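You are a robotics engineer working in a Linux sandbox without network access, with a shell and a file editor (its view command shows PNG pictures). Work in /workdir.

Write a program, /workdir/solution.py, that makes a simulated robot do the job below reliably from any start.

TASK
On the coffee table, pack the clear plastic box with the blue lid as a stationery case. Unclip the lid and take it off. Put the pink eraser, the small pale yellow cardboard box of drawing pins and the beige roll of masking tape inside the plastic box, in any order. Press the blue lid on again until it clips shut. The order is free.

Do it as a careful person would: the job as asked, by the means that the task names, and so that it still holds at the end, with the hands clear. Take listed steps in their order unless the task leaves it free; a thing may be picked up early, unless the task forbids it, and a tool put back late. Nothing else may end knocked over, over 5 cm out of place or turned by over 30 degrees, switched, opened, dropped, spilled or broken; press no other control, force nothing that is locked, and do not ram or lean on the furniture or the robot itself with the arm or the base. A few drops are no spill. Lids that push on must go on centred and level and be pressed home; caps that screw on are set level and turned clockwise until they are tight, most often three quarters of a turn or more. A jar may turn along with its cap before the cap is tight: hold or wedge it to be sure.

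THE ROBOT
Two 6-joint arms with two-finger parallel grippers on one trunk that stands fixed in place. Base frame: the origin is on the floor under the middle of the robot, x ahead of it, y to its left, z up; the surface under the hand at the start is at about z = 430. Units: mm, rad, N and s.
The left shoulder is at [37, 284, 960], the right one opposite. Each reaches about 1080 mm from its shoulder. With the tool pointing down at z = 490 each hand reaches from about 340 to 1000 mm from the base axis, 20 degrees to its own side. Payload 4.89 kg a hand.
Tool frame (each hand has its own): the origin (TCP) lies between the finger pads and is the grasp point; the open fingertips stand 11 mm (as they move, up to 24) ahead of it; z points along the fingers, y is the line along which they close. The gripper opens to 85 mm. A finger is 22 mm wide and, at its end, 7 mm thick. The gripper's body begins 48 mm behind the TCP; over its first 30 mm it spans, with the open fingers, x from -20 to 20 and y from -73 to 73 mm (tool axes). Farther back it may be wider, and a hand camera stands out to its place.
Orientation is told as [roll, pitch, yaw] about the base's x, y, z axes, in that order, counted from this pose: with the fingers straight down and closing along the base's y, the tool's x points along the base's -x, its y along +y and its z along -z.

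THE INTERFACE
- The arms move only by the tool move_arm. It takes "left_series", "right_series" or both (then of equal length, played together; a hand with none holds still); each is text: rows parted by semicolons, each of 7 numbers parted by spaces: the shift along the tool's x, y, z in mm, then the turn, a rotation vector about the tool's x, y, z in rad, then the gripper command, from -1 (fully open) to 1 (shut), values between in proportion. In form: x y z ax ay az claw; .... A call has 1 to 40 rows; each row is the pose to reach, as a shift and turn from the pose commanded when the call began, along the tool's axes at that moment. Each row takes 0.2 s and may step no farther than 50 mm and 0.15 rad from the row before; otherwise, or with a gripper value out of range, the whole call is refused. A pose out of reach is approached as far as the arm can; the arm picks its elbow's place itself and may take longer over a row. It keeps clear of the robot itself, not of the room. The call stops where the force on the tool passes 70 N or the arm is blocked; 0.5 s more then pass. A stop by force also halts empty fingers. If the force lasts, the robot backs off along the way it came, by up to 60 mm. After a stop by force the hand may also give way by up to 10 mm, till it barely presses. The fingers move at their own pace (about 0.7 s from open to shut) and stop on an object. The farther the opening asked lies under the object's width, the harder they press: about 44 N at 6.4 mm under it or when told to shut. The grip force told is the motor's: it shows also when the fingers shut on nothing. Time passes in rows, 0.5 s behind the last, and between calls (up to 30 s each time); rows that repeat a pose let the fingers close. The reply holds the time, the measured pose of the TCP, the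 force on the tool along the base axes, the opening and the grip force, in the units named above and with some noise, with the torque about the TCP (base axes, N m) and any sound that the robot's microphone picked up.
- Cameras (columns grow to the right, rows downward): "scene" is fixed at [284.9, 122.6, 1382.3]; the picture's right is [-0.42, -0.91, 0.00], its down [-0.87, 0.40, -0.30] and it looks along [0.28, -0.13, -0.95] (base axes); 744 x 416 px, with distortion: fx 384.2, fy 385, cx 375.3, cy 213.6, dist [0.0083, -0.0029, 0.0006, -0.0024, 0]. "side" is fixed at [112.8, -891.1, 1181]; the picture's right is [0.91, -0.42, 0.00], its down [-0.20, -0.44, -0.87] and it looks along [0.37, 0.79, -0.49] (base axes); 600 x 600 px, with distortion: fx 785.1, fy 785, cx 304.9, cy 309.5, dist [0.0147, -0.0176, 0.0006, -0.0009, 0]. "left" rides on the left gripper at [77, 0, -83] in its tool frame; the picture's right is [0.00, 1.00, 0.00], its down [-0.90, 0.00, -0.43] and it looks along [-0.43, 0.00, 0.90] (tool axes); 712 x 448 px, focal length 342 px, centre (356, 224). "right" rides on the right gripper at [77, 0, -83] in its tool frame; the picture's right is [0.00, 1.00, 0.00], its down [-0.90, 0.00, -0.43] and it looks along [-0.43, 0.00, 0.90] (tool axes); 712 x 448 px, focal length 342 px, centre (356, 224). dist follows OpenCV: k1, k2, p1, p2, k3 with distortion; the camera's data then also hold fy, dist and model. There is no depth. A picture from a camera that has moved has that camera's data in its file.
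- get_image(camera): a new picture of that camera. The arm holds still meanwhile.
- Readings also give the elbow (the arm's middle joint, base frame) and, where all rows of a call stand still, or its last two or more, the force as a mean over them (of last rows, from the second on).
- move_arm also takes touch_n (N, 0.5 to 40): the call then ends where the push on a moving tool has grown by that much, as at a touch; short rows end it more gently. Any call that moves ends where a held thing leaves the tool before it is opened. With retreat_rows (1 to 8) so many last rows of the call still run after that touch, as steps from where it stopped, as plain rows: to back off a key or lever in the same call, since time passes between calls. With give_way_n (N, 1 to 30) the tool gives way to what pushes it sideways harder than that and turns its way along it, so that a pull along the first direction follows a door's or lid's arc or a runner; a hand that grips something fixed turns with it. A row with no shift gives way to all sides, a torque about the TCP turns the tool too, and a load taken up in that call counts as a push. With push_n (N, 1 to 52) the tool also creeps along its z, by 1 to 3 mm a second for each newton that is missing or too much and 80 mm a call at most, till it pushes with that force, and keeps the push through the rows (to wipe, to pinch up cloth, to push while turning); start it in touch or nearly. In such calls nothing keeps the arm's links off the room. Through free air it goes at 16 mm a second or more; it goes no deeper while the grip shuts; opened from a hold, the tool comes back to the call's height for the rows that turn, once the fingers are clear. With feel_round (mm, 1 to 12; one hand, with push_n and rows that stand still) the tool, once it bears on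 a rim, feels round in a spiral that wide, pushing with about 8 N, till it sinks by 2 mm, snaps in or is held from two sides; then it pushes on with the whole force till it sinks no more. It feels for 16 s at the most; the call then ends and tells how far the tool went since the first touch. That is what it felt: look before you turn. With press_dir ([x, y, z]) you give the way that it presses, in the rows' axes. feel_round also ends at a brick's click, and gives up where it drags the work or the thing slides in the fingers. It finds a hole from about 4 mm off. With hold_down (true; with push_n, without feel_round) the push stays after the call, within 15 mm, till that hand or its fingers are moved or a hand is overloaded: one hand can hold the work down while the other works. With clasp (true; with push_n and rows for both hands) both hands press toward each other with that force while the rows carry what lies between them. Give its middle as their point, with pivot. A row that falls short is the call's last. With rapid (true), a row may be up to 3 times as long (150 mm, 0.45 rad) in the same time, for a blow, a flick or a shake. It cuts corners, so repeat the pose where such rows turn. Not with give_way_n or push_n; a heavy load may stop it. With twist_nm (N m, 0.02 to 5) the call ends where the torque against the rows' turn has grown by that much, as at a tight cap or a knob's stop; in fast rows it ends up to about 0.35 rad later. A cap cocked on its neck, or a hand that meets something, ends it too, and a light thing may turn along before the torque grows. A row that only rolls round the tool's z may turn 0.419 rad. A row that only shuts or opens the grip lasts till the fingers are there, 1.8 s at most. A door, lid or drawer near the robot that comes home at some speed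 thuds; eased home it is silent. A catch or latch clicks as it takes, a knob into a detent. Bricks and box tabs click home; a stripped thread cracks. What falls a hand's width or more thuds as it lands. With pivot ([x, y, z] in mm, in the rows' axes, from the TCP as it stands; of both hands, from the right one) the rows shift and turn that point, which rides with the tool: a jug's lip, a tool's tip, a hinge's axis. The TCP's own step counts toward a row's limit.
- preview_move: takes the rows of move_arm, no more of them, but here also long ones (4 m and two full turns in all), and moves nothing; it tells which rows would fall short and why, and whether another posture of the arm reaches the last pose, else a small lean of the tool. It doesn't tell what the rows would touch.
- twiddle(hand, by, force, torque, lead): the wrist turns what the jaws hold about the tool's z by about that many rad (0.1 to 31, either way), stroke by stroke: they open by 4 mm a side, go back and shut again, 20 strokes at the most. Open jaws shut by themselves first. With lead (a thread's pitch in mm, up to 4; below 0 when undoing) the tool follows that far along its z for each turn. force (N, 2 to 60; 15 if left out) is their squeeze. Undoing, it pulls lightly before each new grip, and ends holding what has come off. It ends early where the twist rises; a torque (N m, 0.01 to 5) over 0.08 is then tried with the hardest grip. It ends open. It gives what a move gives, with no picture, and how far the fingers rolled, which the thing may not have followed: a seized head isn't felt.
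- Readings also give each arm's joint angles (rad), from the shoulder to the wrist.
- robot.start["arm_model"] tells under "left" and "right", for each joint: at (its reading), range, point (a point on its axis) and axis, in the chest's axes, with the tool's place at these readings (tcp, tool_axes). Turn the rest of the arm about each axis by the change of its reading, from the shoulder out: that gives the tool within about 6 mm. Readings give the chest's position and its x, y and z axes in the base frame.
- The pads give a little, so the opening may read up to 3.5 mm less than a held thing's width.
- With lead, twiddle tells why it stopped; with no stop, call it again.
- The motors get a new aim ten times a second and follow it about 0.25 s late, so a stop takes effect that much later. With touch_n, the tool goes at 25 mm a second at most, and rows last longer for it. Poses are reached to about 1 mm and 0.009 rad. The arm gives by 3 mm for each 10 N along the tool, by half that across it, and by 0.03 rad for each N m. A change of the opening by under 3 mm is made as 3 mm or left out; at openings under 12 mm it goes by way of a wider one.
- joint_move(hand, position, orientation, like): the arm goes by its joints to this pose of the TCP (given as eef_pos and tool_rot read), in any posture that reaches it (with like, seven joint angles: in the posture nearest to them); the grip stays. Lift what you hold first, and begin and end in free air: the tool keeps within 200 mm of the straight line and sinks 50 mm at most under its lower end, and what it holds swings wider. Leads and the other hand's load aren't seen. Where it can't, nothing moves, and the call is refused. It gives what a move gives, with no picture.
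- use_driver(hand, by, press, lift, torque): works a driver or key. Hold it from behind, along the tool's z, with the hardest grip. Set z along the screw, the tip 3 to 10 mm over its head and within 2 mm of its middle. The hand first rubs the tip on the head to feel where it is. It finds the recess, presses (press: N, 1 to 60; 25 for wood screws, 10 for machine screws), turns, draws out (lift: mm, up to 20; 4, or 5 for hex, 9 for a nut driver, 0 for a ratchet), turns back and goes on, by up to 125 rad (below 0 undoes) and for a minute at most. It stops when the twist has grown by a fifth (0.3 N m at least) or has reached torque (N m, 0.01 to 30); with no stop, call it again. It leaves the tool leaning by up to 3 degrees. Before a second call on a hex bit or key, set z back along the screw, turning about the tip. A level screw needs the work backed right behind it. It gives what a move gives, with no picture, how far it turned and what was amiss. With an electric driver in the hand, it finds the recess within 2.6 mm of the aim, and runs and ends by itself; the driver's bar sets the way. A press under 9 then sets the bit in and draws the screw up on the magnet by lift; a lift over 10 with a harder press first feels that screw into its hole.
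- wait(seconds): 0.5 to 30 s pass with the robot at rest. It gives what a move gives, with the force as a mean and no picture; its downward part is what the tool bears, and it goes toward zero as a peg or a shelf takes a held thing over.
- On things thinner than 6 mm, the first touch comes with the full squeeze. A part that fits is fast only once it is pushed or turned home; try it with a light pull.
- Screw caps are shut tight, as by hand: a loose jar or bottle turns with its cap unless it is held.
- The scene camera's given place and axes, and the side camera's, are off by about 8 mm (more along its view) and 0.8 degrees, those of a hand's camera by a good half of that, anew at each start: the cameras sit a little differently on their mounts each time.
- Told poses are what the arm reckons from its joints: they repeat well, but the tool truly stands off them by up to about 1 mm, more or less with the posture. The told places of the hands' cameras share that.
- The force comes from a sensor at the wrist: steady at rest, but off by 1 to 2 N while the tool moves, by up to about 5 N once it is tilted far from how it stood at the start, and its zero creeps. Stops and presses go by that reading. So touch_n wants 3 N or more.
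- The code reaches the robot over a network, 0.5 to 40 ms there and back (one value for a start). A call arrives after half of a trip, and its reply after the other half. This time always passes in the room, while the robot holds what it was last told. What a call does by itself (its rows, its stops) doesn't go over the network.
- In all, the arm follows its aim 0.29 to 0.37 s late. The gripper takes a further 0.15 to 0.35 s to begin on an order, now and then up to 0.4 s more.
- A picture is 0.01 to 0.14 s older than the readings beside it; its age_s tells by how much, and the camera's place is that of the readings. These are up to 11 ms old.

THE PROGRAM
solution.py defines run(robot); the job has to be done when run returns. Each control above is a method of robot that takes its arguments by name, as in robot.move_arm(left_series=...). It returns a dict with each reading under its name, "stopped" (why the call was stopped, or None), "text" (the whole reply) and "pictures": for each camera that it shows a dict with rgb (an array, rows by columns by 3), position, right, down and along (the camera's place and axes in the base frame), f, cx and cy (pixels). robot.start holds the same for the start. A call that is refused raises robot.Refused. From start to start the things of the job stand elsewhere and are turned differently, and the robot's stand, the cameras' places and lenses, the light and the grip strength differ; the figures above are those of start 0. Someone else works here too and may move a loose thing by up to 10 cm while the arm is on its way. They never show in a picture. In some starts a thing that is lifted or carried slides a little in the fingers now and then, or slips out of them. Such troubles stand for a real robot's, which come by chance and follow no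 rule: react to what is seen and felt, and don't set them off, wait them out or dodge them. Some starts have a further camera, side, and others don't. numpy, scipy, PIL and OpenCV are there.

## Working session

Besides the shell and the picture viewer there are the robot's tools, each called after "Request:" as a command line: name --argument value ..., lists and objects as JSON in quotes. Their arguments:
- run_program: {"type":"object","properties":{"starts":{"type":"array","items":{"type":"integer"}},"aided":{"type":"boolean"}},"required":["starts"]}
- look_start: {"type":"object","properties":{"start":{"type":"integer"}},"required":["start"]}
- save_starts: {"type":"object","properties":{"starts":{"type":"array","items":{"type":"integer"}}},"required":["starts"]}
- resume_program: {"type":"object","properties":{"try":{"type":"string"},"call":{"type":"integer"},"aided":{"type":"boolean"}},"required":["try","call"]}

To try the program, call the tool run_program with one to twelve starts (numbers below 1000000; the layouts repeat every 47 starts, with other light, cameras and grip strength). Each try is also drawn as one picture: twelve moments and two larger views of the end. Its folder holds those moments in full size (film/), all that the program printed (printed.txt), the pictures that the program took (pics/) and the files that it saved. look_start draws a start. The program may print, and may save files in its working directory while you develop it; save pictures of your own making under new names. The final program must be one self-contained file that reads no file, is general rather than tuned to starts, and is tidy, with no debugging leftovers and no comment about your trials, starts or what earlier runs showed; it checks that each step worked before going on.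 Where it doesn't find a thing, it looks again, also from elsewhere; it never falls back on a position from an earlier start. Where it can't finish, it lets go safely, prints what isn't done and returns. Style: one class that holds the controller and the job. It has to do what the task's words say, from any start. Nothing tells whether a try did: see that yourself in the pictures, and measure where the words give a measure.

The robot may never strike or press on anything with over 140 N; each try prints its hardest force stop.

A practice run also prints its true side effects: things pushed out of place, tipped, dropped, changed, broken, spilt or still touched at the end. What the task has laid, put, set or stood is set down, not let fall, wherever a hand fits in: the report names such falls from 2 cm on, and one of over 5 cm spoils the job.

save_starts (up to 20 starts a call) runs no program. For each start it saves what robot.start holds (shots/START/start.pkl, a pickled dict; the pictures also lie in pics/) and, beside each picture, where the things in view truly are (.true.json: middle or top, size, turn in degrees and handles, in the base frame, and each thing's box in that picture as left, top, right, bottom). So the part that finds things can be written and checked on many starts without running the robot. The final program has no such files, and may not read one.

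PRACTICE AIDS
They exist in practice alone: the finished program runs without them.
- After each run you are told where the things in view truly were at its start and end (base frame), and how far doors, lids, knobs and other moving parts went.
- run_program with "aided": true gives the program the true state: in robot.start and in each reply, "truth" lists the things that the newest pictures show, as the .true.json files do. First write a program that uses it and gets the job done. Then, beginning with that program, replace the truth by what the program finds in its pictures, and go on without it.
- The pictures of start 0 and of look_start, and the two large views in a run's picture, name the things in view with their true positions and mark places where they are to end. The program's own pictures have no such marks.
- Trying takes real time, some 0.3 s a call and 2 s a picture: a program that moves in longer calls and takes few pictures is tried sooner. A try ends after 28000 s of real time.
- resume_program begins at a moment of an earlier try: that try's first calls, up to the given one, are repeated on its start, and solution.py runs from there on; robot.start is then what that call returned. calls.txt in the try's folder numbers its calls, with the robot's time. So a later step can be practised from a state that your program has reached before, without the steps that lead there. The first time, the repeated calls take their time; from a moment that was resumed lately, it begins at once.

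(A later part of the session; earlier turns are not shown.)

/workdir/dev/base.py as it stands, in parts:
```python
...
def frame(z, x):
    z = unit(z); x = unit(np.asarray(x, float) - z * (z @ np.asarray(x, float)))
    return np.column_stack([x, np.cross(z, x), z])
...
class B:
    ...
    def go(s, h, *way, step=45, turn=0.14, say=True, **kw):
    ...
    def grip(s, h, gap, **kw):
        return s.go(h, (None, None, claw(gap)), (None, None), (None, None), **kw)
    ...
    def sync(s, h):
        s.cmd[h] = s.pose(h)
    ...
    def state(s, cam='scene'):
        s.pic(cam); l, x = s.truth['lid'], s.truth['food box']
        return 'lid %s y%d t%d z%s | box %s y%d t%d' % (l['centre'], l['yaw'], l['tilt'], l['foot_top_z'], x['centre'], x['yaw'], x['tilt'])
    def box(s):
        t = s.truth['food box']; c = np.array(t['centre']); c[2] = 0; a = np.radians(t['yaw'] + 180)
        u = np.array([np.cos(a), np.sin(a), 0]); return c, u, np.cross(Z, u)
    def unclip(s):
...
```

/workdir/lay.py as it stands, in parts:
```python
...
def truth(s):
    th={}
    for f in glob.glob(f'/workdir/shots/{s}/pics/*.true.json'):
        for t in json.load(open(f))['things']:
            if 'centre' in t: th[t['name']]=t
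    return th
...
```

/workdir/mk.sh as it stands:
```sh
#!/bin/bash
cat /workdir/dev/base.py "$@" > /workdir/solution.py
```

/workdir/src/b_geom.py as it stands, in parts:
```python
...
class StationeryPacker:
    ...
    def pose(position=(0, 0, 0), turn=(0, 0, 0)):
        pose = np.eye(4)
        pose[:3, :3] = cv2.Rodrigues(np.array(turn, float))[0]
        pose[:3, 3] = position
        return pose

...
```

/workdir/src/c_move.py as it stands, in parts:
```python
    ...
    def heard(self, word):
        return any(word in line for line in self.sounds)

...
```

```bash
cd /workdir && cat > dev/e9.py <<'EOF'
def H(p, R=np.eye(3)):
    T = np.eye(4); T[:3, :3] = R; T[:3, 3] = p; return T
def RX(a): return Rot.from_euler('x', a, degrees=True).as_matrix()
def RY(a): return Rot.from_euler('y', a, degrees=True).as_matrix()
def RZ(a): return Rot.from_euler('z', a, degrees=True).as_matrix()
def W(T): return (T[:3, 3], T[:3, :3])
def run(robot):
    b = B(robot)
    q, R = b.unclip(); c, u, v = b.box(); h = 'left'
    print(b.state('right'))
    def lidpose():
        l = b.truth['lid']; return H((l['centre'][0], l['centre'][1], 0), RZ(l['yaw'] + 180))
    def boxpose():
        l = b.truth['food box']; return H((l['centre'][0], l['centre'][1], 498), RZ(l['yaw'] + 180))
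    offs = ((0, 0, 0), (3, 0, 0), (-3, 0, 0), (0, 0, 2), (2, -2.5, -2), (-2, 2.5, 0))
    over = 21.2
    for k, (du, dv, dy) in enumerate(offs):
        L = lidpose(); L[2, 3] = b.pose(h)[0][2] - over
        G = np.linalg.inv(L) @ H(*b.pose(h))
        X = boxpose() @ H((du, dv, 0), RZ(dy))
        def end(off, hh): return W(X @ H((83 + off, 0, -27 + hh), RY(6)) @ H((-83, 0, 27)) @ G)
        def at(off, hh, t): return W(X @ H((-3, 47 + off, -17 + hh), RX(-t)) @ H((0, -47, 17)) @ G)
        b.go(h, end(4, 40), end(4, 40), step=8, say=False)
        r = b.go(h, end(4, 14), step=2, touch_n=4, say=False)
        print('== off', du, dv, dy, 'dz %.1f' % (b.pose(h)[0][2] - end(4, 14)[0][2]), bool(r['stopped']), b.last['left_wrist_force'], '\n   ', b.state('right'))
        b.go(h, end(-5.5, 14), end(-5.5, 14), end(-3, 14), step=2, say=False)
        print('   slid', b.last['left_wrist_force'], b.state('right'))
        b.go(h, at(4.5, 14, 12), step=2, turn=0.04, say=False)
        print('   both', b.last['left_wrist_force'], b.state('right'))
        r = b.go(h, at(4.5, 4, 12), step=2, touch_n=4, say=False)
        print('   down', bool(r['stopped']), b.last['left_wrist_force'], b.state('right'))
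        b.go(h, at(-4, 4, 12), step=2, say=False)
        print('   slid', b.last['left_wrist_force'], b.state('right'))
        r = b.go(h, at(-4, 3, 0), step=2, turn=0.04, say=False)
        print('   level', bool(r['stopped']), b.last['left_wrist_force'], b.last['left_wrist_torque'], b.state('right'))
        b.grip(h, 26, say=False); b.go(h, (b.pose(h)[0] + Z * 40, None), say=False); b.sync(h)
        print('   free', b.state('right'))
        l = b.truth['lid']
        if l['tilt'] > 3: print('tilted'); return
        if k == len(offs) - 1: break
        a = np.radians(l['yaw'] + 180); u = np.array([np.cos(a), np.sin(a), 0]); v = np.cross(Z, u)
        q = np.array(l['centre']) + v * 42.8 - u * 0; q[2] = 516; S = frame(-Z, u)
        b.go(h, (q + Z * 12, S), say=False); r = b.go(h, (q, S), step=1, touch_n=3, say=False); print('   pinch z', b.pose(h)[0][2], b.last['left_wrist_force'], r['stopped']); b.grip(h, 0, say=False)
        over = b.pose(h)[0][2] - 499.3; print('   shut z', b.pose(h)[0][2], b.last['left_wrist_force'])
        b.go(h, (q + Z * 45, S), step=8, say=False); print('   up', b.last['left_finger_gap'], b.state('right'))
    c, u, v = b.box(); S = frame(-Z, u)
    b.go(h, (c + Z * 560, S, 1), (c + Z * 560, S), (c + Z * 560, S), (c + Z * 525, S), say=False)
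    log = []
    for z in np.arange(520, 485, -1.5):
        b.go(h, (c + Z * z, S), step=1, say=False); log.append((b.last['left_eef_pos'][2], b.last['left_wrist_force'][2]))
        if b.heard() or b.last['stopped']: break
    print('PRESS', log, b.heard())
    b.go(h, (c + Z * 600, S)); print(b.state('right'))
EOF
./mk.sh dev/e9.py
```

```text
(no output)
```

Request:
run_program --starts '[7,3]' --aided true

```text
start 7: the program ran to its end; ended at 176 s after 145 calls; force stops 0; side effects: none; picture: runs/012_start7/film.png
truly, at the start (base frame, mm): food box middle [706.0, -71.0, 460.0], turned -135.0 degrees; pink eraser middle [858.0, -116.0, 435.0], turned 97.0 degrees; drawing pin box middle [482.0, 1.0, 440.0], turned 109.0 degrees; masking tape roll middle [750.0, 148.0, 439.0], turned 53.0 degrees; lid middle [706.0, -71.0, 489.0], turned -135.0 degrees; tied bunch of tulips middle [1002.0, -327.0, 678.0], turned -135.0 degrees; frosted candle glass middle [928.0, -373.0, 472.0], turned -135.0 degrees; glass jar with ribbon middle [1002.0, -327.0, 521.0], turned -160.0 degrees; hearth-side table leaf middle [699.0, -319.0, 298.0], turned to -0.0 degrees (shut 0.0, open 90.0)
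truly, at the end (base frame, mm): food box middle [710.0, -100.0, 460.0], turned -136.0 degrees; pink eraser middle [858.0, -116.0, 435.0], turned 97.0 degrees; drawing pin box middle [482.0, 1.0, 440.0], turned 109.0 degrees; masking tape roll middle [750.0, 148.0, 439.0], turned 53.0 degrees; lid middle [710.0, -100.0, 489.0], turned -136.0 degrees; hearth-side table leaf middle [699.0, -319.0, 298.0], turned to -0.0 degrees (shut 0.0, open 90.0); frosted candle glass middle [928.0, -373.0, 472.0], turned -135.0 degrees; glass jar with ribbon middle [1002.0, -327.0, 521.0], turned -160.0 degrees; tied bunch of tulips middle [1002.0, -327.0, 678.0], turned -135.0 degrees; round silver tray middle [1037.0, -334.0, 441.0], turned -135.0 degrees
truly, parts that move: hearth-side table leaf turns from 0 (shut) to 90 (open) degrees: -0 at the start, -0 to -0 on the way, -0 at the end
got
   shut z 520.1 [0.3, -0.6, 1.8]
   up 12.0 lid [709.0, -91.0, 531.0] y-134 t0 z[523.0, 540.0] | box [710.0, -91.0, 460.0] y-134 t0
== off 2 -2.5 -2 dz -0.5 False [0.0, -0.6, -0.2] 
    lid [718.0, -87.0, 511.0] y-136 t6 z[494.0, 529.0] | box [710.0, -91.0, 460.0] y-134 t0
   slid [-0.2, -0.3, -1.0] lid [713.0, -91.0, 512.0] y-136 t6 z[494.0, 529.0] | box [709.0, -93.0, 460.0] y-134 t0
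   both [-0.1, -0.6, -0.5] lid [705.0, -88.0, 513.0] y-136 t12 z[495.0, 532.0] | box [709.0, -93.0, 460.0] y-134 t0
   down True [0.2, 0.3, -0.7] lid [705.0, -88.0, 511.0] y-136 t14 z[488.0, 533.0] | box [709.0, -93.0, 460.0] y-134 t0
   slid [-0.8, -0.5, -0.6] lid [711.0, -94.0, 505.0] y-136 t14 z[483.0, 527.0] | box [713.0, -96.0, 460.0] y-136 t0
   level False [-0.4, 0.0, -0.7] [0.03, -0.05, 0.01] lid [713.0, -96.0, 494.0] y-136 t2 z[482.0, 506.0] | box [714.0, -96.0, 460.0] y-136 t0
   free lid [713.0, -96.0, 491.0] y-136 t0 z[482.0, 499.0] | box [713.0, -96.0, 460.0] y-136 t0
   pinch z 519.6 [0.5, -0.2, 0.7] stopped in row 11 (left hand): the force on the tool changed by as much as was asked; the commanded pose now lies on the row's line, as far along as the tool got
   shut z 520.1 [0.3, -0.4, 0.9]
   up 12.0 lid [712.0, -96.0, 532.0] y-136 t0 z[523.0, 541.0] | box [713.0, -96.0, 460.0] y-136 t0
== off -2 2.5 0 dz -0.1 False [0.2, -0.3, -0.5] 
    lid [715.0, -91.0, 512.0] y-136 t6 z[494.0, 531.0] | box [713.0, -96.0, 460.0] y-136 t0
   slid [-0.3, -0.7, -0.6] lid [710.0, -95.0, 512.0] y-136 t6 z[494.0, 531.0] | box [709.0, -100.0, 460.0] y-136 t0
   both [-0.2, -0.5, -0.7] lid [702.0, -92.0, 513.0] y-136 t13 z[494.0, 532.0] | box [709.0, -100.0, 460.0] y-136 t0
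   down False [-0.3, -0.5, -0.1] lid [702.0, -92.0, 503.0] y-136 t13 z[484.0, 522.0] | box [709.0, -100.0, 460.0] y-136 t0
   slid [-1.0, 0.0, -0.1] lid [708.0, -98.0, 503.0] y-136 t13 z[484.0, 522.0] | box [709.0, -100.0, 460.0] y-136 t0
   level False [-0.5, 0.0, -0.6] [0.01, -0.05, 0.02] lid [710.0, -100.0, 493.0] y-136 t1 z[483.0, 502.0] | box [710.0, -100.0, 460.0] y-136 t0
   free lid [710.0, -100.0, 491.0] y-136 t0 z[482.0, 499.0] | box [710.0, -100.0, 460.0] y-136 t0
PRESS [(520.6, -0.2), (519.7, 2.1), (519.6, 4.3), (519.5, 6.6), (519.2, 11.4), (519.1, 13.1), (518.2, 15.6)] ['heard: snap']
t176.0 l [ 710.4 -100.2  599.7] F [ 0.3  0.  -0.8] T [ 0.01  0.04 -0.01] gap 0.0 gf 35.1 err [ 0.4 -0.2 -0.3] rot 0.006  
lid [710.0, -100.0, 489.0] y-136 t0 z[481.0, 498.0] | box [710.0, -100.0, 460.0] y-136 t0

start 3: the program ran to its end; ended at 205 s after 164 calls; force stops 0; side effects: none; picture: runs/012_start3/film.png
truly, at the start (base frame, mm): food box middle [806.0, -82.0, 460.0], turned -135.0 degrees; pink eraser middle [646.0, -153.0, 435.0], turned 128.0 degrees; drawing pin box middle [707.0, -249.0, 440.0], turned 97.0 degrees; masking tape roll middle [681.0, 173.0, 439.0], turned -45.0 degrees; lid middle [806.0, -82.0, 489.0], turned -135.0 degrees
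truly, at the end (base frame, mm): food box middle [824.0, -123.0, 460.0], turned -133.0 degrees; pink eraser middle [646.0, -153.0, 435.0], turned 128.0 degrees; drawing pin box middle [707.0, -249.0, 440.0], turned 97.0 degrees; masking tape roll middle [681.0, 173.0, 439.0], turned -45.0 degrees; lid middle [824.0, -123.0, 489.0], turned -133.0 degrees; hearth-side table leaf middle [664.0, -354.0, 298.0], turned to -0.0 degrees (shut 0.0, open 90.0); frosted candle glass middle [1027.0, -384.0, 472.0], turned -135.0 degrees; glass jar with ribbon middle [1102.0, -338.0, 521.0], turned -160.0 degrees; round silver tray middle [1137.0, -345.0, 441.0], turned -135.0 degrees; tied bunch of tulips middle [1102.0, -338.0, 678.0], turned -135.0 degrees
truly, parts that move: hearth-side table leaf turns from 0 (shut) to 90 (open) degrees: -0 at the start, -0 to -0 on the way, -0 at the end
04.0, 460.0] y-133 t0
   both [0.3, 0.2, -0.4] lid [813.0, -104.0, 491.0] y-133 t0 z[482.0, 499.0] | box [813.0, -104.0, 460.0] y-133 t0
   down False [0.1, 0.9, 0.3] lid [813.0, -104.0, 491.0] y-133 t0 z[482.0, 499.0] | box [813.0, -104.0, 460.0] y-133 t0
   slid [-0.2, 1.2, 1.5] lid [815.0, -107.0, 491.0] y-133 t0 z[482.0, 499.0] | box [815.0, -107.0, 460.0] y-133 t0
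   level False [0.3, 1.6, 3.7] [-0.05, 0.02, 0.04] lid [817.0, -108.0, 491.0] y-133 t0 z[482.0, 499.0] | box [816.0, -108.0, 460.0] y-133 t0
   free lid [826.0, -117.0, 491.0] y-133 t0 z[482.0, 499.0] | box [825.0, -117.0, 460.0] y-133 t0
   pinch z 519.0 [0.2, 0.0, 1.0] stopped in row 12 (left hand): the force on the tool changed by as much as was asked; the commanded pose now lies on the row's line, as far along as the tool got
   shut z 519.5 [0.0, 0.6, 2.4]
   up 11.9 lid [825.0, -117.0, 532.0] y-133 t0 z[523.0, 540.0] | box [826.0, -118.0, 460.0] y-133 t0
== off -2 2.5 0 dz -0.1 False [0.6, 0.0, 0.2] 
    lid [827.0, -114.0, 511.0] y-133 t6 z[494.0, 529.0] | box [826.0, -118.0, 460.0] y-133 t0
   slid [0.3, 0.2, 0.0] lid [822.0, -119.0, 512.0] y-133 t6 z[494.0, 529.0] | box [821.0, -123.0, 460.0] y-133 t0
   both [0.4, 0.7, -0.6] lid [815.0, -116.0, 513.0] y-133 t12 z[495.0, 531.0] | box [821.0, -123.0, 460.0] y-133 t0
   down False [0.0, 0.6, -1.1] lid [815.0, -116.0, 503.0] y-133 t12 z[485.0, 521.0] | box [821.0, -123.0, 460.0] y-133 t0
   slid [-0.3, 0.4, -0.9] lid [821.0, -121.0, 502.0] y-133 t12 z[484.0, 521.0] | box [823.0, -123.0, 460.0] y-133 t0
   level False [0.4, 0.3, -0.1] [-0.05, 0.04, 0.02] lid [823.0, -123.0, 492.0] y-133 t0 z[483.0, 500.0] | box [823.0, -123.0, 460.0] y-133 t0
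   free lid [823.0, -123.0, 491.0] y-133 t0 z[482.0, 499.0] | box [823.0, -123.0, 460.0] y-133 t0
PRESS [(554.8, 0.5), (549.0, 0.1), (544.4, 0.2), (542.2, 0.1), (539.7, 0.3), (537.2, 0.4), (534.9, 0.7), (533.4, 0.0), (531.9, 0.0), (529.2, 0.0), (528.3, 0.3), (525.9, 0.0), (524.7, 0.2), (523.7, 0.1), (522.0, 0.5), (520.2, 0.5), (519.1, 2.3), (518.9, 4.5), (518.9, 8.2), (518.8, 10.2), (518.6, 13.7), (518.1, 15.1), (517.4, 17.3)] ['heard: snap']
t205.1 l [ 805.3 -110.2  528.8] F [ 0.1 -0.1 -0.4] T [0.01 0.04 0.  ] gap 0.0 gf 29.7 err [-17.7  12.8 -71.2] rot 0.047  ['left hand out of reach, approached as far as the arm can: row 1 (row 1: joint 3 at its end (1 is at the shoulder); short by 22.0 mm and 0.017 rad)']
lid [824.0, -123.0, 489.0] y-133 t0 z[481.0, 498.0] | box [824.0, -123.0, 460.0] y-133 t0
```

```bash
cd /workdir && cut -c1-150 runs/012_start7/printed.txt | head -48; echo; cut -c1-150 runs/012_start3/printed.txt | head -60
```

```text
t11.6 r [ 664.7 -111.9  456.9] F [-0.7  0.8  0.1] T [-0.05 -0.1  -0.21] gap 77.9 gf 43.2 err [-0.2  0.2 -0.1] rot 0.004  
PULL [-3.4, -6.8, 0.1] ['heard: pop'] 42.9 12.0
lid [707.0, -70.0, 530.0] y-135 t0 z[521.0, 538.0] | box [707.0, -71.0, 460.0] y-135 t0
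== off 0 0 0 dz 0.2 False [0.2, -0.1, -0.2] 
    lid [712.0, -67.0, 512.0] y-135 t6 z[495.0, 530.0] | box [707.0, -71.0, 460.0] y-135 t0
   slid [0.0, -0.2, -0.4] lid [707.0, -72.0, 512.0] y-135 t6 z[495.0, 529.0] | box [703.0, -74.0, 460.0] y-135 t0
   both [-0.1, -0.6, -0.3] lid [700.0, -68.0, 513.0] y-135 t12 z[495.0, 532.0] | box [703.0, -74.0, 460.0] y-135 t0
   down True [-0.3, 0.1, 0.2] lid [699.0, -68.0, 512.0] y-135 t12 z[494.0, 531.0] | box [703.0, -74.0, 460.0] y-135 t0
   slid [-0.3, 0.0, -0.2] lid [706.0, -75.0, 505.0] y-136 t14 z[484.0, 525.0] | box [708.0, -78.0, 460.0] y-135 t0
   level False [0.5, 0.1, 2.2] [-0.25, -0.06, 0.05] lid [708.0, -77.0, 496.0] y-135 t3 z[483.0, 509.0] | box [708.0, -78.0, 461.0] y-135 t0
   free lid [708.0, -78.0, 491.0] y-135 t0 z[482.0, 499.0] | box [708.0, -78.0, 460.0] y-135 t0
   pinch z 519.4 [-0.2, 0.3, 1.0] stopped in row 11 (left hand): the force on the tool changed by as much as was asked; the commanded pose now lies on
   shut z 519.9 [-0.2, -0.2, 1.7]
   up 12.0 lid [707.0, -78.0, 531.0] y-135 t1 z[522.0, 540.0] | box [709.0, -78.0, 460.0] y-135 t0
== off 3 0 0 dz 0.2 False [0.5, 0.2, -0.3] 
    lid [715.0, -71.0, 511.0] y-135 t6 z[494.0, 528.0] | box [709.0, -78.0, 460.0] y-135 t0
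   slid [-0.2, -0.5, -1.1] lid [711.0, -76.0, 511.0] y-135 t6 z[494.0, 528.0] | box [709.0, -78.0, 460.0] y-135 t0
   both [-0.3, -0.2, -0.1] lid [704.0, -73.0, 512.0] y-135 t11 z[494.0, 531.0] | box [709.0, -78.0, 460.0] y-135 t0
   down False [-0.6, -0.2, -0.6] lid [704.0, -72.0, 502.0] y-135 t11 z[483.0, 520.0] | box [709.0, -78.0, 460.0] y-135 t0
   slid [0.2, -0.8, 0.2] lid [711.0, -78.0, 502.0] y-135 t11 z[484.0, 520.0] | box [712.0, -79.0, 460.0] y-135 t0
   level False [-0.2, 0.1, 0.4] [-0.04, -0.05, 0.0] lid [712.0, -80.0, 491.0] y-135 t1 z[482.0, 501.0] | box [712.0, -80.0, 460.0] y-135 t0
   free lid [712.0, -80.0, 491.0] y-135 t0 z[482.0, 499.0] | box [712.0, -80.0, 460.0] y-135 t0
   pinch z 519.7 [0.4, -0.4, 1.0] stopped in row 12 (left hand): the force on the tool changed by as much as was asked; the commanded pose now lies on
   shut z 520.2 [0.4, -1.4, 2.3]
   up 12.0 lid [711.0, -79.0, 531.0] y-135 t0 z[523.0, 539.0] | box [712.0, -80.0, 460.0] y-135 t0
== off -3 0 0 dz -0.5 False [0.5, 0.1, -0.4] 
    lid [715.0, -77.0, 512.0] y-135 t6 z[494.0, 530.0] | box [712.0, -80.0, 460.0] y-135 t0
   slid [0.4, -1.0, -1.3] lid [710.0, -82.0, 511.0] y-135 t6 z[494.0, 529.0] | box [707.0, -85.0, 460.0] y-135 t0
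   both [0.3, -0.6, -0.8] lid [703.0, -78.0, 513.0] y-136 t12 z[494.0, 532.0] | box [707.0, -85.0, 460.0] y-135 t0
   down False [0.1, 0.2, -0.5] lid [703.0, -78.0, 503.0] y-136 t12 z[484.0, 522.0] | box [707.0, -85.0, 460.0] y-135 t0
   slid [-0.9, 0.3, -0.9] lid [708.0, -84.0, 503.0] y-136 t12 z[484.0, 522.0] | box [710.0, -86.0, 460.0] y-136 t0
   level False [-0.1, 0.1, -0.7] [0.01, 0.01, -0.01] lid [710.0, -87.0, 493.0] y-136 t0 z[484.0, 502.0] | box [710.0, -86.0, 460.0] y-136 t0
   free lid [710.0, -86.0, 491.0] y-136 t0 z[482.0, 499.0] | box [710.0, -86.0, 460.0] y-136 t0
   pinch z 519.4 [0.2, 0.3, 1.0] stopped in row 12 (left hand): the force on the tool changed by as much as was asked; the commanded pose now lies on 
   shut z 520.3 [0.8, -0.3, 1.8]
   up 12.0 lid [709.0, -86.0, 531.0] y-136 t1 z[521.0, 541.0] | box [709.0, -86.0, 460.0] y-136 t0
== off 0 0 2 dz 0.0 False [-0.2, -0.3, -0.5] 
    lid [713.0, -81.0, 511.0] y-134 t5 z[495.0, 528.0] | box [709.0, -86.0, 460.0] y-136 t0
   slid [0.3, 0.1, -1.3] lid [709.0, -86.0, 511.0] y-134 t5 z[495.0, 527.0] | box [707.0, -89.0, 460.0] y-135 t0
   both [-0.5, -0.8, 0.0] lid [702.0, -83.0, 513.0] y-134 t12 z[494.0, 533.0] | box [707.0, -89.0, 460.0] y-135 t0
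   down False [-0.2, -0.8, -0.5] lid [701.0, -83.0, 503.0] y-134 t12 z[483.0, 522.0] | box [707.0, -89.0, 460.0] y-135 t0
   slid [-0.6, 0.0, -0.4] lid [707.0, -89.0, 503.0] y-134 t12 z[483.0, 522.0] | box [709.0, -90.0, 460.0] y-134 t0
   level False [0.1, 0.2, -0.3] [-0.01, 0.03, 0.01] lid [709.0, -91.0, 493.0] y-134 t1 z[482.0, 503.0] | box [710.0, -91.0, 460.0] y-134 t0
   free lid [710.0, -91.0, 491.0] y-134 t0 z[482.0, 499.0] | box [710.0, -91.0, 460.0] y-134 t0
   pinch z 519.6 [0.0, -0.3, 0.9] stopped in row 11 (left hand): the force on the tool changed by as much as was asked; the commanded pose now lies on
   shut z 520.1 [0.3, -0.6, 1.8]
   up 12.0 lid [709.0, -91.0, 531.0] y-134 t0 z[523.0, 540.0] | box [710.0, -91.0, 460.0] y-134 t0
== off 2 -2.5 -2 dz -0.5 False [0.0, -0.6, -0.2] 

t12.0 r [ 764.6 -123.3  457.5] F [ 1.4 -0.1  0.4] T [ 0.16 -0.21  0.14] gap 78.0 gf 36.9 err [-0.3 -0.2  0.5] rot 0.004  
PULL [-4.1, -5.7, -0.3] ['heard: pop'] 37.0 11.9
lid [806.0, -82.0, 530.0] y-135 t0 z[521.0, 538.0] | box [806.0, -82.0, 460.0] y-135 t0
== off 0 0 0 dz 0.4 False [0.2, 0.6, 0.4] 
    lid [811.0, -78.0, 512.0] y-135 t6 z[495.0, 529.0] | box [806.0, -82.0, 460.0] y-135 t0
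   slid [0.3, 0.6, -0.1] lid [806.0, -83.0, 512.0] y-135 t6 z[494.0, 529.0] | box [804.0, -85.0, 460.0] y-135 t0
   both [-0.2, 0.4, -1.0] lid [799.0, -79.0, 513.0] y-135 t12 z[495.0, 532.0] | box [804.0, -85.0, 460.0] y-135 t0
   down False [-0.2, 0.7, -0.6] lid [799.0, -79.0, 503.0] y-135 t12 z[485.0, 521.0] | box [804.0, -85.0, 460.0] y-135 t0
   slid [-0.7, 0.7, -1.2] lid [805.0, -85.0, 503.0] y-135 t12 z[484.0, 522.0] | box [807.0, -86.0, 460.0] y-135 t0
   level False [0.1, 0.4, -0.4] [-0.06, 0.04, 0.02] lid [807.0, -87.0, 493.0] y-135 t1 z[483.0, 502.0] | box [807.0, -87.0, 460.0] y-135 t0
   free lid [807.0, -87.0, 491.0] y-135 t0 z[482.0, 499.0] | box [807.0, -87.0, 460.0] y-135 t0
   pinch z 519.3 [0.0, 0.3, 0.8] stopped in row 11 (left hand): the force on the tool changed by as much as was asked; the commanded pose now lies on 
   shut z 520.0 [-0.2, 0.5, 2.8]
   up 11.9 lid [806.0, -87.0, 532.0] y-135 t0 z[523.0, 540.0] | box [807.0, -87.0, 460.0] y-135 t0
== off 3 0 0 dz -0.9 False [0.1, 0.4, 0.3] 
    lid [814.0, -81.0, 511.0] y-135 t6 z[493.0, 529.0] | box [807.0, -87.0, 460.0] y-135 t0
   slid [0.7, 0.6, 0.5] lid [809.0, -86.0, 512.0] y-135 t6 z[494.0, 529.0] | box [806.0, -88.0, 460.0] y-135 t0
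   both [-0.2, 0.3, -1.0] lid [802.0, -82.0, 513.0] y-135 t12 z[495.0, 531.0] | box [806.0, -88.0, 460.0] y-135 t0
   down False [0.1, 0.8, -1.1] lid [802.0, -83.0, 503.0] y-135 t12 z[485.0, 521.0] | box [806.0, -88.0, 460.0] y-135 t0
   slid [-0.5, 0.6, -0.6] lid [808.0, -88.0, 503.0] y-135 t12 z[485.0, 521.0] | box [809.0, -90.0, 460.0] y-135 t0
   level False [0.3, 0.6, 0.0] [-0.09, 0.07, 0.02] lid [810.0, -91.0, 492.0] y-135 t0 z[483.0, 500.0] | box [810.0, -90.0, 460.0] y-135 t0
   free lid [810.0, -90.0, 491.0] y-135 t0 z[482.0, 499.0] | box [810.0, -90.0, 460.0] y-135 t0
   pinch z 519.0 [0.1, 0.3, 1.2] stopped in row 12 (left hand): the force on the tool changed by as much as was asked; the commanded pose now lies on 
   shut z 519.8 [-0.2, 0.6, 2.2]
   up 11.9 lid [810.0, -90.0, 532.0] y-135 t0 z[523.0, 540.0] | box [810.0, -90.0, 460.0] y-135 t0
== off -3 0 0 dz 0.1 False [0.4, 0.0, 0.4] 
    lid [812.0, -87.0, 512.0] y-134 t6 z[495.0, 529.0] | box [810.0, -90.0, 460.0] y-135 t0
   slid [0.4, 0.8, 0.2] lid [807.0, -92.0, 512.0] y-134 t6 z[494.0, 529.0] | box [806.0, -95.0, 460.0] y-134 t0
   both [0.0, 0.6, -0.8] lid [800.0, -89.0, 513.0] y-134 t12 z[495.0, 532.0] | box [806.0, -95.0, 460.0] y-134 t0
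   down False [-0.1, 0.9, -0.7] lid [800.0, -89.0, 503.0] y-134 t12 z[485.0, 521.0] | box [806.0, -95.0, 460.0] y-134 t0
   slid [-0.2, 1.1, -0.9] lid [807.0, -95.0, 502.0] y-134 t12 z[484.0, 521.0] | box [808.0, -97.0, 460.0] y-134 t0
   level False [-0.1, 0.5, -0.2] [-0.05, 0.01, 0.0] lid [809.0, -97.0, 493.0] y-134 t0 z[484.0, 501.0] | box [809.0, -97.0, 460.0] y-134 t0
   free lid [809.0, -97.0, 491.0] y-134 t0 z[482.0, 499.0] | box [809.0, -97.0, 460.0] y-134 t0
   pinch z 519.1 [0.6, 0.6, 0.9] stopped in row 12 (left hand): the force on the tool changed by as much as was asked; the commanded pose now lies on 
   shut z 519.9 [0.2, 0.2, 1.9]
   up 11.9 lid [808.0, -97.0, 532.0] y-134 t0 z[524.0, 540.0] | box [809.0, -97.0, 460.0] y-134 t0
== off 0 0 2 dz 0.1 False [0.4, 0.2, 0.5] 
    lid [813.0, -92.0, 512.0] y-132 t6 z[495.0, 529.0] | box [809.0, -97.0, 460.0] y-134 t0
   slid [0.2, 0.9, 0.2] lid [808.0, -97.0, 512.0] y-132 t6 z[495.0, 529.0] | box [806.0, -100.0, 460.0] y-133 t0
   both [0.1, 0.5, -0.7] lid [801.0, -94.0, 513.0] y-132 t12 z[494.0, 531.0] | box [806.0, -100.0, 460.0] y-133 t0
   down False [-0.3, 0.5, -0.6] lid [801.0, -94.0, 503.0] y-132 t12 z[484.0, 521.0] | box [806.0, -100.0, 460.0] y-133 t0
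   slid [-0.4, 0.7, -0.9] lid [807.0, -100.0, 503.0] y-132 t12 z[484.0, 521.0] | box [809.0, -101.0, 460.0] y-132 t0
   level False [0.4, 0.4, 0.0] [-0.06, 0.07, 0.01] lid [809.0, -102.0, 493.0] y-132 t0 z[484.0, 501.0] | box [809.0, -102.0, 460.0] y-132 t0
   free lid [809.0, -102.0, 491.0] y-132 t0 z[482.0, 499.0] | box [809.0, -102.0, 460.0] y-132 t0
   pinch z 519.0 [0.0, 0.3, 0.9] stopped in row 12 (left hand): the force on the tool changed by as much as was asked; the commanded pose now lies on 
   shut z 519.8 [0.6, 0.2, 2.1]
   up 0.0 lid [813.0, -104.0, 491.0] y-133 t0 z[482.0, 499.0] | box [813.0, -104.0, 460.0] y-133 t0
== off 2 -2.5 -2 dz -0.1 False [0.8, 0.0, 0.9] 
    lid [813.0, -104.0, 491.0] y-133 t0 z[482.0, 499.0] | box [813.0, -104.0, 460.0] y-133 t0
   slid [0.5, 0.1, 0.1] lid [813.0, -104.0, 491.0] y-133 t0 z[482.0, 499.0] | box [813.0, -104.0, 460.0] y-133 t0
   both [0.3, 0.2, -0.4] lid [813.0, -104.0, 491.0] y-133 t0 z[482.0, 499.0] | box [813.0, -104.0, 460.0] y-133 t0
   down False [0.1, 0.9, 0.3] lid [813.0, -104.0, 491.0] y-133 t0 z[482.0, 499.0] | box [813.0, -104.0, 460.0] y-133 t0
   slid [-0.2, 1.2, 1.5] lid [815.0, -107.0, 491.0] y-133 t0 z[482.0, 499.0] | box [815.0, -107.0, 460.0] y-133 t0
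   level False [0.3, 1.6, 3.7] [-0.05, 0.02, 0.04] lid [817.0, -108.0, 491.0] y-133 t0 z[482.0, 499.0] | box [816.0, -108.0, 460.0] y-133 t0
   free lid [826.0, -117.0, 491.0] y-133 t0 z[482.0, 499.0] | box [825.0, -117.0, 460.0] y-133 t0
   pinch z 519.0 [0.2, 0.0, 1.0] stopped in row 12 (left hand): the force on the tool changed by as much as was asked; the commanded pose now lies on 
   shut z 519.5 [0.0, 0.6, 2.4]
   up 11.9 lid [825.0, -117.0, 532.0] y-133 t0 z[523.0, 540.0] | box [826.0, -118.0, 460.0] y-133 t0
== off -2 2.5 0 dz -0.1 False [0.6, 0.0, 0.2] 
    lid [827.0, -114.0, 511.0] y-133 t6 z[494.0, 529.0] | box [826.0, -118.0, 460.0] y-133 t0
```

```bash
cd /workdir && cat > dev/e10.py <<'EOF'
def run(robot):
    b = B(robot)
    q, R = b.unclip(); c, u, v = b.box(); h = 'left'
    # straight back on
    b.go(h, (q + Z * 3, R), step=3, touch_n=4, say=False); b.grip(h, 26, say=False); b.go(h, (b.pose(h)[0] + Z * 20, None), say=False); b.sync(h)
    for k in range(18):
        print(k, b.state('right'))
        l = b.truth['lid']
        if l['tilt'] > 3 or l['centre'][2] != 491: print('tilted'); return
        a = np.radians(l['yaw'] + 180); u = np.array([np.cos(a), np.sin(a), 0]); v = np.cross(Z, u)
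        dv = (0, 0, 0, 3, -3, 0)[k % 6]; shut = (0, 9, 0, 0, 0, 0)[k % 6]; extra = (0, 0, 2, 0, 0, -2.0)[k % 6]
        q = np.array(l['centre']) + v * (42.8 + dv); q[2] = 516; S = frame(-Z, u)
        b.go(h, (q + Z * 12, S), say=False); r = b.go(h, (q, S), step=1, touch_n=3, say=False); z0 = b.pose(h)[0][2]
        if extra: b.go(h, (b.pose(h)[0] - Z * extra, S), say=False)
        b.grip(h, shut, say=False); p = b.pose(h)[0]; L = b.last
        print('   dv', dv, 'shut', shut, 'extra', extra, 'touch', z0, 'shut z', p[2], L['left_wrist_force'], L['left_wrist_torque'], L['left_finger_gap'], L['left_gripper_force'])
        gaps = []
        for dz in (2, 5):
            b.go(h, (p + Z * dz, S), step=2, say=False); gaps.append(b.last['left_finger_gap'])
        print('   up', gaps, b.last['left_gripper_force'], b.state('right'))
        b.go(h, (p + Z * 1.5, S), step=2, say=False)
        b.grip(h, 26, say=False); b.go(h, (p + Z * 20, None), say=False); b.sync(h)
EOF
./mk.sh dev/e10.py
```

```text
(no output)
```

Request:
run_program --starts '[3,0]' --aided true

```text
start 3: the program ran to its end; ended at 243 s after 203 calls; force stops 0; side effects: none; picture: runs/013_start3/film.png
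truly, at the start (base frame, mm): food box middle [806.0, -82.0, 460.0], turned -135.0 degrees; pink eraser middle [646.0, -153.0, 435.0], turned 128.0 degrees; drawing pin box middle [707.0, -249.0, 440.0], turned 97.0 degrees; masking tape roll middle [681.0, 173.0, 439.0], turned -45.0 degrees; lid middle [806.0, -82.0, 489.0], turned -135.0 degrees
truly, at the end (base frame, mm): food box middle [810.0, -85.0, 460.0], turned -135.0 degrees; pink eraser middle [646.0, -153.0, 435.0], turned 128.0 degrees; drawing pin box middle [707.0, -249.0, 440.0], turned 97.0 degrees; masking tape roll middle [681.0, 173.0, 439.0], turned -45.0 degrees; lid middle [810.0, -85.0, 491.0], turned -135.0 degrees; hearth-side table leaf middle [664.0, -354.0, 298.0], turned to -0.0 degrees (shut 0.0, open 90.0); frosted candle glass middle [1027.0, -384.0, 472.0], turned -135.0 degrees; glass jar with ribbon middle [1102.0, -338.0, 521.0], turned -160.0 degrees
truly, parts that move: hearth-side table leaf turns from 0 (shut) to 90 (open) degrees: -0 at the start, -0 to -0 on the way, -0 at the end
 36.7
   up [11.9, 11.9] 36.9 lid [806.0, -82.0, 496.0] y-135 t2 z[486.0, 507.0] | box [806.0, -83.0, 460.0] y-135 t0
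10 lid [806.0, -82.0, 491.0] y-135 t0 z[482.0, 499.0] | box [806.0, -83.0, 460.0] y-135 t0
   dv -3 shut 0 extra 0 touch 519.2 shut z 519.7 [0.5, 0.1, 1.9] [-0.03, 0.06, 0.01] 11.9 36.4
   up [11.9, 11.9] 36.9 lid [808.0, -84.0, 496.0] y-135 t1 z[487.0, 505.0] | box [808.0, -84.0, 460.0] y-135 t0
11 lid [808.0, -84.0, 491.0] y-135 t0 z[482.0, 499.0] | box [808.0, -84.0, 460.0] y-135 t0
   dv 0 shut 0 extra -2.0 touch 519.1 shut z 521.0 [0.4, -0.2, 0.6] [0.02, 0.09, 0.01] 11.9 36.7
   up [11.9, 11.9] 36.9 lid [808.0, -83.0, 495.0] y-135 t0 z[487.0, 504.0] | box [808.0, -84.0, 460.0] y-135 t0
12 lid [808.0, -83.0, 491.0] y-135 t0 z[482.0, 499.0] | box [808.0, -84.0, 460.0] y-135 t0
   dv 0 shut 0 extra 0 touch 519.2 shut z 519.7 [-0.2, 0.4, 2.4] [-0.08, 0.02, 0.02] 11.9 36.2
   up [11.9, 11.9] 37.3 lid [808.0, -83.0, 496.0] y-135 t0 z[486.0, 505.0] | box [808.0, -83.0, 460.0] y-135 t0
13 lid [808.0, -83.0, 491.0] y-135 t0 z[482.0, 499.0] | box [808.0, -83.0, 460.0] y-135 t0
   dv 0 shut 9 extra 0 touch 519.1 shut z 519.6 [0.2, 0.1, 2.8] [0.01, 0.07, 0.02] 11.9 16.9
   up [11.9, 11.9] 16.6 lid [809.0, -84.0, 495.0] y-135 t1 z[485.0, 504.0] | box [808.0, -84.0, 460.0] y-135 t0
14 lid [809.0, -84.0, 491.0] y-135 t0 z[482.0, 499.0] | box [808.0, -84.0, 460.0] y-135 t0
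   dv 0 shut 0 extra 2 touch 518.9 shut z 519.7 [-0.7, 0.0, 6.6] [0.01, 0.09, -0.02] 11.9 36.9
   up [11.9, 11.9] 36.4 lid [810.0, -84.0, 495.0] y-135 t0 z[487.0, 504.0] | box [809.0, -84.0, 460.0] y-135 t0
15 lid [810.0, -84.0, 491.0] y-135 t0 z[482.0, 499.0] | box [809.0, -84.0, 460.0] y-135 t0
   dv 3 shut 0 extra 0 touch 518.9 shut z 519.7 [0.3, 0.6, 2.7] [-0.1, 0.05, 0.01] 11.9 36.5
   up [11.9, 11.9] 36.6 lid [808.0, -82.0, 495.0] y-135 t0 z[487.0, 504.0] | box [808.0, -82.0, 460.0] y-135 t0
16 lid [808.0, -82.0, 491.0] y-135 t0 z[482.0, 499.0] | box [808.0, -82.0, 460.0] y-135 t0
   dv -3 shut 0 extra 0 touch 519.3 shut z 519.7 [-0.3, 1.0, 2.2] [-0.15, -0.01, 0.0] 11.9 37.0
   up [11.9, 11.9] 37.1 lid [810.0, -85.0, 495.0] y-135 t0 z[486.0, 504.0] | box [810.0, -85.0, 460.0] y-135 t0
17 lid [810.0, -85.0, 491.0] y-135 t0 z[482.0, 499.0] | box [810.0, -85.0, 460.0] y-135 t0
   dv 0 shut 0 extra -2.0 touch 519.2 shut z 522.7 [0.2, 0.3, 3.9] [-0.03, 0.01, 0.02] 0.0 26.7
   up [0.0, 0.0] 29.9 lid [810.0, -85.0, 491.0] y-135 t0 z[482.0, 499.0] | box [810.0, -85.0, 460.0] y-135 t0

start 0: the program ran to its end; ended at 249 s after 204 calls; force stops 0; side effects: none; picture: runs/013_start0/film.png
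truly, at the start (base frame, mm): food box middle [644.0, -63.0, 460.0], turned -135.0 degrees; pink eraser middle [790.0, -119.0, 435.0], turned 116.0 degrees; drawing pin box middle [564.0, 16.0, 440.0], turned -146.0 degrees; masking tape roll middle [477.0, 157.0, 439.0], turned -19.0 degrees; tied bunch of tulips middle [940.0, -319.0, 678.0], turned -135.0 degrees; frosted candle glass middle [866.0, -365.0, 472.0], turned -135.0 degrees; glass jar with ribbon middle [940.0, -319.0, 521.0], turned -160.0 degrees; lid middle [644.0, -63.0, 489.0], turned -135.0 degrees; hearth-side leaf support middle [734.0, -214.0, 395.0], slid to 0.0 (shut 0.0, open 150.0); round silver tray middle [975.0, -326.0, 441.0], turned -135.0 degrees; hearth-side table leaf middle [629.0, -319.0, 298.0], turned to -0.0 degrees (shut 0.0, open 90.0); marble coaster middle [1053.0, -283.0, 462.0], turned -103.0 degrees
truly, at the end (base frame, mm): food box middle [651.0, -69.0, 460.0], turned -135.0 degrees; pink eraser middle [790.0, -119.0, 435.0], turned 116.0 degrees; drawing pin box middle [564.0, 16.0, 440.0], turned -146.0 degrees; masking tape roll middle [477.0, 157.0, 439.0], turned -19.0 degrees; lid middle [651.0, -68.0, 491.0], turned -135.0 degrees; hearth-side leaf support middle [734.0, -214.0, 395.0], slid to 0.0 (shut 0.0, open 150.0); hearth-side table leaf middle [629.0, -319.0, 298.0], turned to -0.0 degrees (shut 0.0, open 90.0); frosted candle glass middle [866.0, -365.0, 472.0], turned -135.0 degrees; glass jar with ribbon middle [940.0, -319.0, 521.0], turned -160.0 degrees
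truly, parts that move: hearth-side leaf support slides from 0 (shut) to 150 (open) mm: 0 at the start, 0 to 0 on the way, 0 at the end; hearth-side table leaf turns from 0 (shut) to 90 (open) degrees: -0 at the start, -0 to -0 on the way, -0 at the end
[12.2, 12.2] 43.2 lid [646.0, -64.0, 495.0] y-135 t0 z[487.0, 503.0] | box [646.0, -64.0, 460.0] y-135 t0
10 lid [646.0, -64.0, 491.0] y-135 t0 z[482.0, 499.0] | box [646.0, -64.0, 460.0] y-135 t0
   dv -3 shut 0 extra 0 touch 518.8 shut z 519.3 [-0.2, 0.3, 1.7] [-0.04, -0.03, 0.02] 12.2 44.3
   up [12.2, 12.2] 44.1 lid [648.0, -67.0, 495.0] y-135 t0 z[487.0, 503.0] | box [648.0, -66.0, 460.0] y-135 t0
11 lid [649.0, -67.0, 491.0] y-135 t0 z[482.0, 499.0] | box [648.0, -66.0, 460.0] y-135 t0
   dv 0 shut 0 extra -2.0 touch 519.0 shut z 522.6 [-0.5, 0.2, 4.8] [0.0, 0.03, -0.02] 0.0 34.0
   up [0.0, 0.0] 35.4 lid [649.0, -67.0, 491.0] y-135 t0 z[482.0, 499.0] | box [649.0, -67.0, 460.0] y-135 t0
12 lid [649.0, -67.0, 491.0] y-135 t0 z[482.0, 499.0] | box [649.0, -67.0, 460.0] y-135 t0
   dv 0 shut 0 extra 0 touch 518.9 shut z 519.4 [0.2, -0.2, 2.1] [-0.02, -0.03, -0.01] 12.2 43.6
   up [12.2, 12.2] 43.9 lid [649.0, -67.0, 495.0] y-135 t0 z[486.0, 503.0] | box [649.0, -67.0, 460.0] y-135 t0
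13 lid [649.0, -67.0, 491.0] y-135 t0 z[482.0, 499.0] | box [649.0, -67.0, 460.0] y-135 t0
   dv 0 shut 9 extra 0 touch 518.8 shut z 519.6 [0.7, -0.5, 3.0] [-0.03, -0.14, 0.02] 12.2 17.8
   up [12.2, 12.2] 17.4 lid [649.0, -67.0, 495.0] y-135 t0 z[486.0, 504.0] | box [649.0, -67.0, 460.0] y-135 t0
14 lid [649.0, -67.0, 491.0] y-135 t0 z[482.0, 499.0] | box [649.0, -67.0, 460.0] y-135 t0
   dv 0 shut 0 extra 2 touch 519.0 shut z 519.1 [-0.8, -0.2, 6.0] [-0.03, -0.13, 0.0] 12.2 43.6
   up [12.2, 12.2] 44.3 lid [650.0, -68.0, 495.0] y-135 t0 z[486.0, 503.0] | box [650.0, -68.0, 460.0] y-135 t0
15 lid [651.0, -68.0, 491.0] y-135 t0 z[482.0, 499.0] | box [650.0, -68.0, 460.0] y-135 t0
   dv 3 shut 0 extra 0 touch 518.9 shut z 519.4 [0.2, -0.3, 1.7] [-0.03, -0.05, -0.01] 12.2 43.7
   up [12.2, 12.2] 43.7 lid [649.0, -66.0, 496.0] y-135 t1 z[487.0, 506.0] | box [649.0, -66.0, 460.0] y-135 t0
16 lid [649.0, -66.0, 491.0] y-135 t0 z[482.0, 499.0] | box [649.0, -66.0, 460.0] y-135 t0
   dv -3 shut 0 extra 0 touch 518.7 shut z 519.4 [-0.3, -0.3, 2.2] [0.02, -0.07, -0.01] 12.2 43.9
   up [12.2, 12.2] 43.7 lid [651.0, -69.0, 495.0] y-135 t0 z[487.0, 504.0] | box [651.0, -68.0, 460.0] y-135 t0
17 lid [651.0, -69.0, 491.0] y-135 t0 z[482.0, 499.0] | box [651.0, -68.0, 460.0] y-135 t0
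   dv 0 shut 0 extra -2.0 touch 518.6 shut z 522.6 [-0.6, -0.1, 4.7] [0.02, -0.09, 0.0] 0.0 33.6
   up [0.0, 0.0] 35.8 lid [651.0, -68.0, 491.0] y-135 t0 z[482.0, 499.0] | box [651.0, -69.0, 460.0] y-135 t0
```

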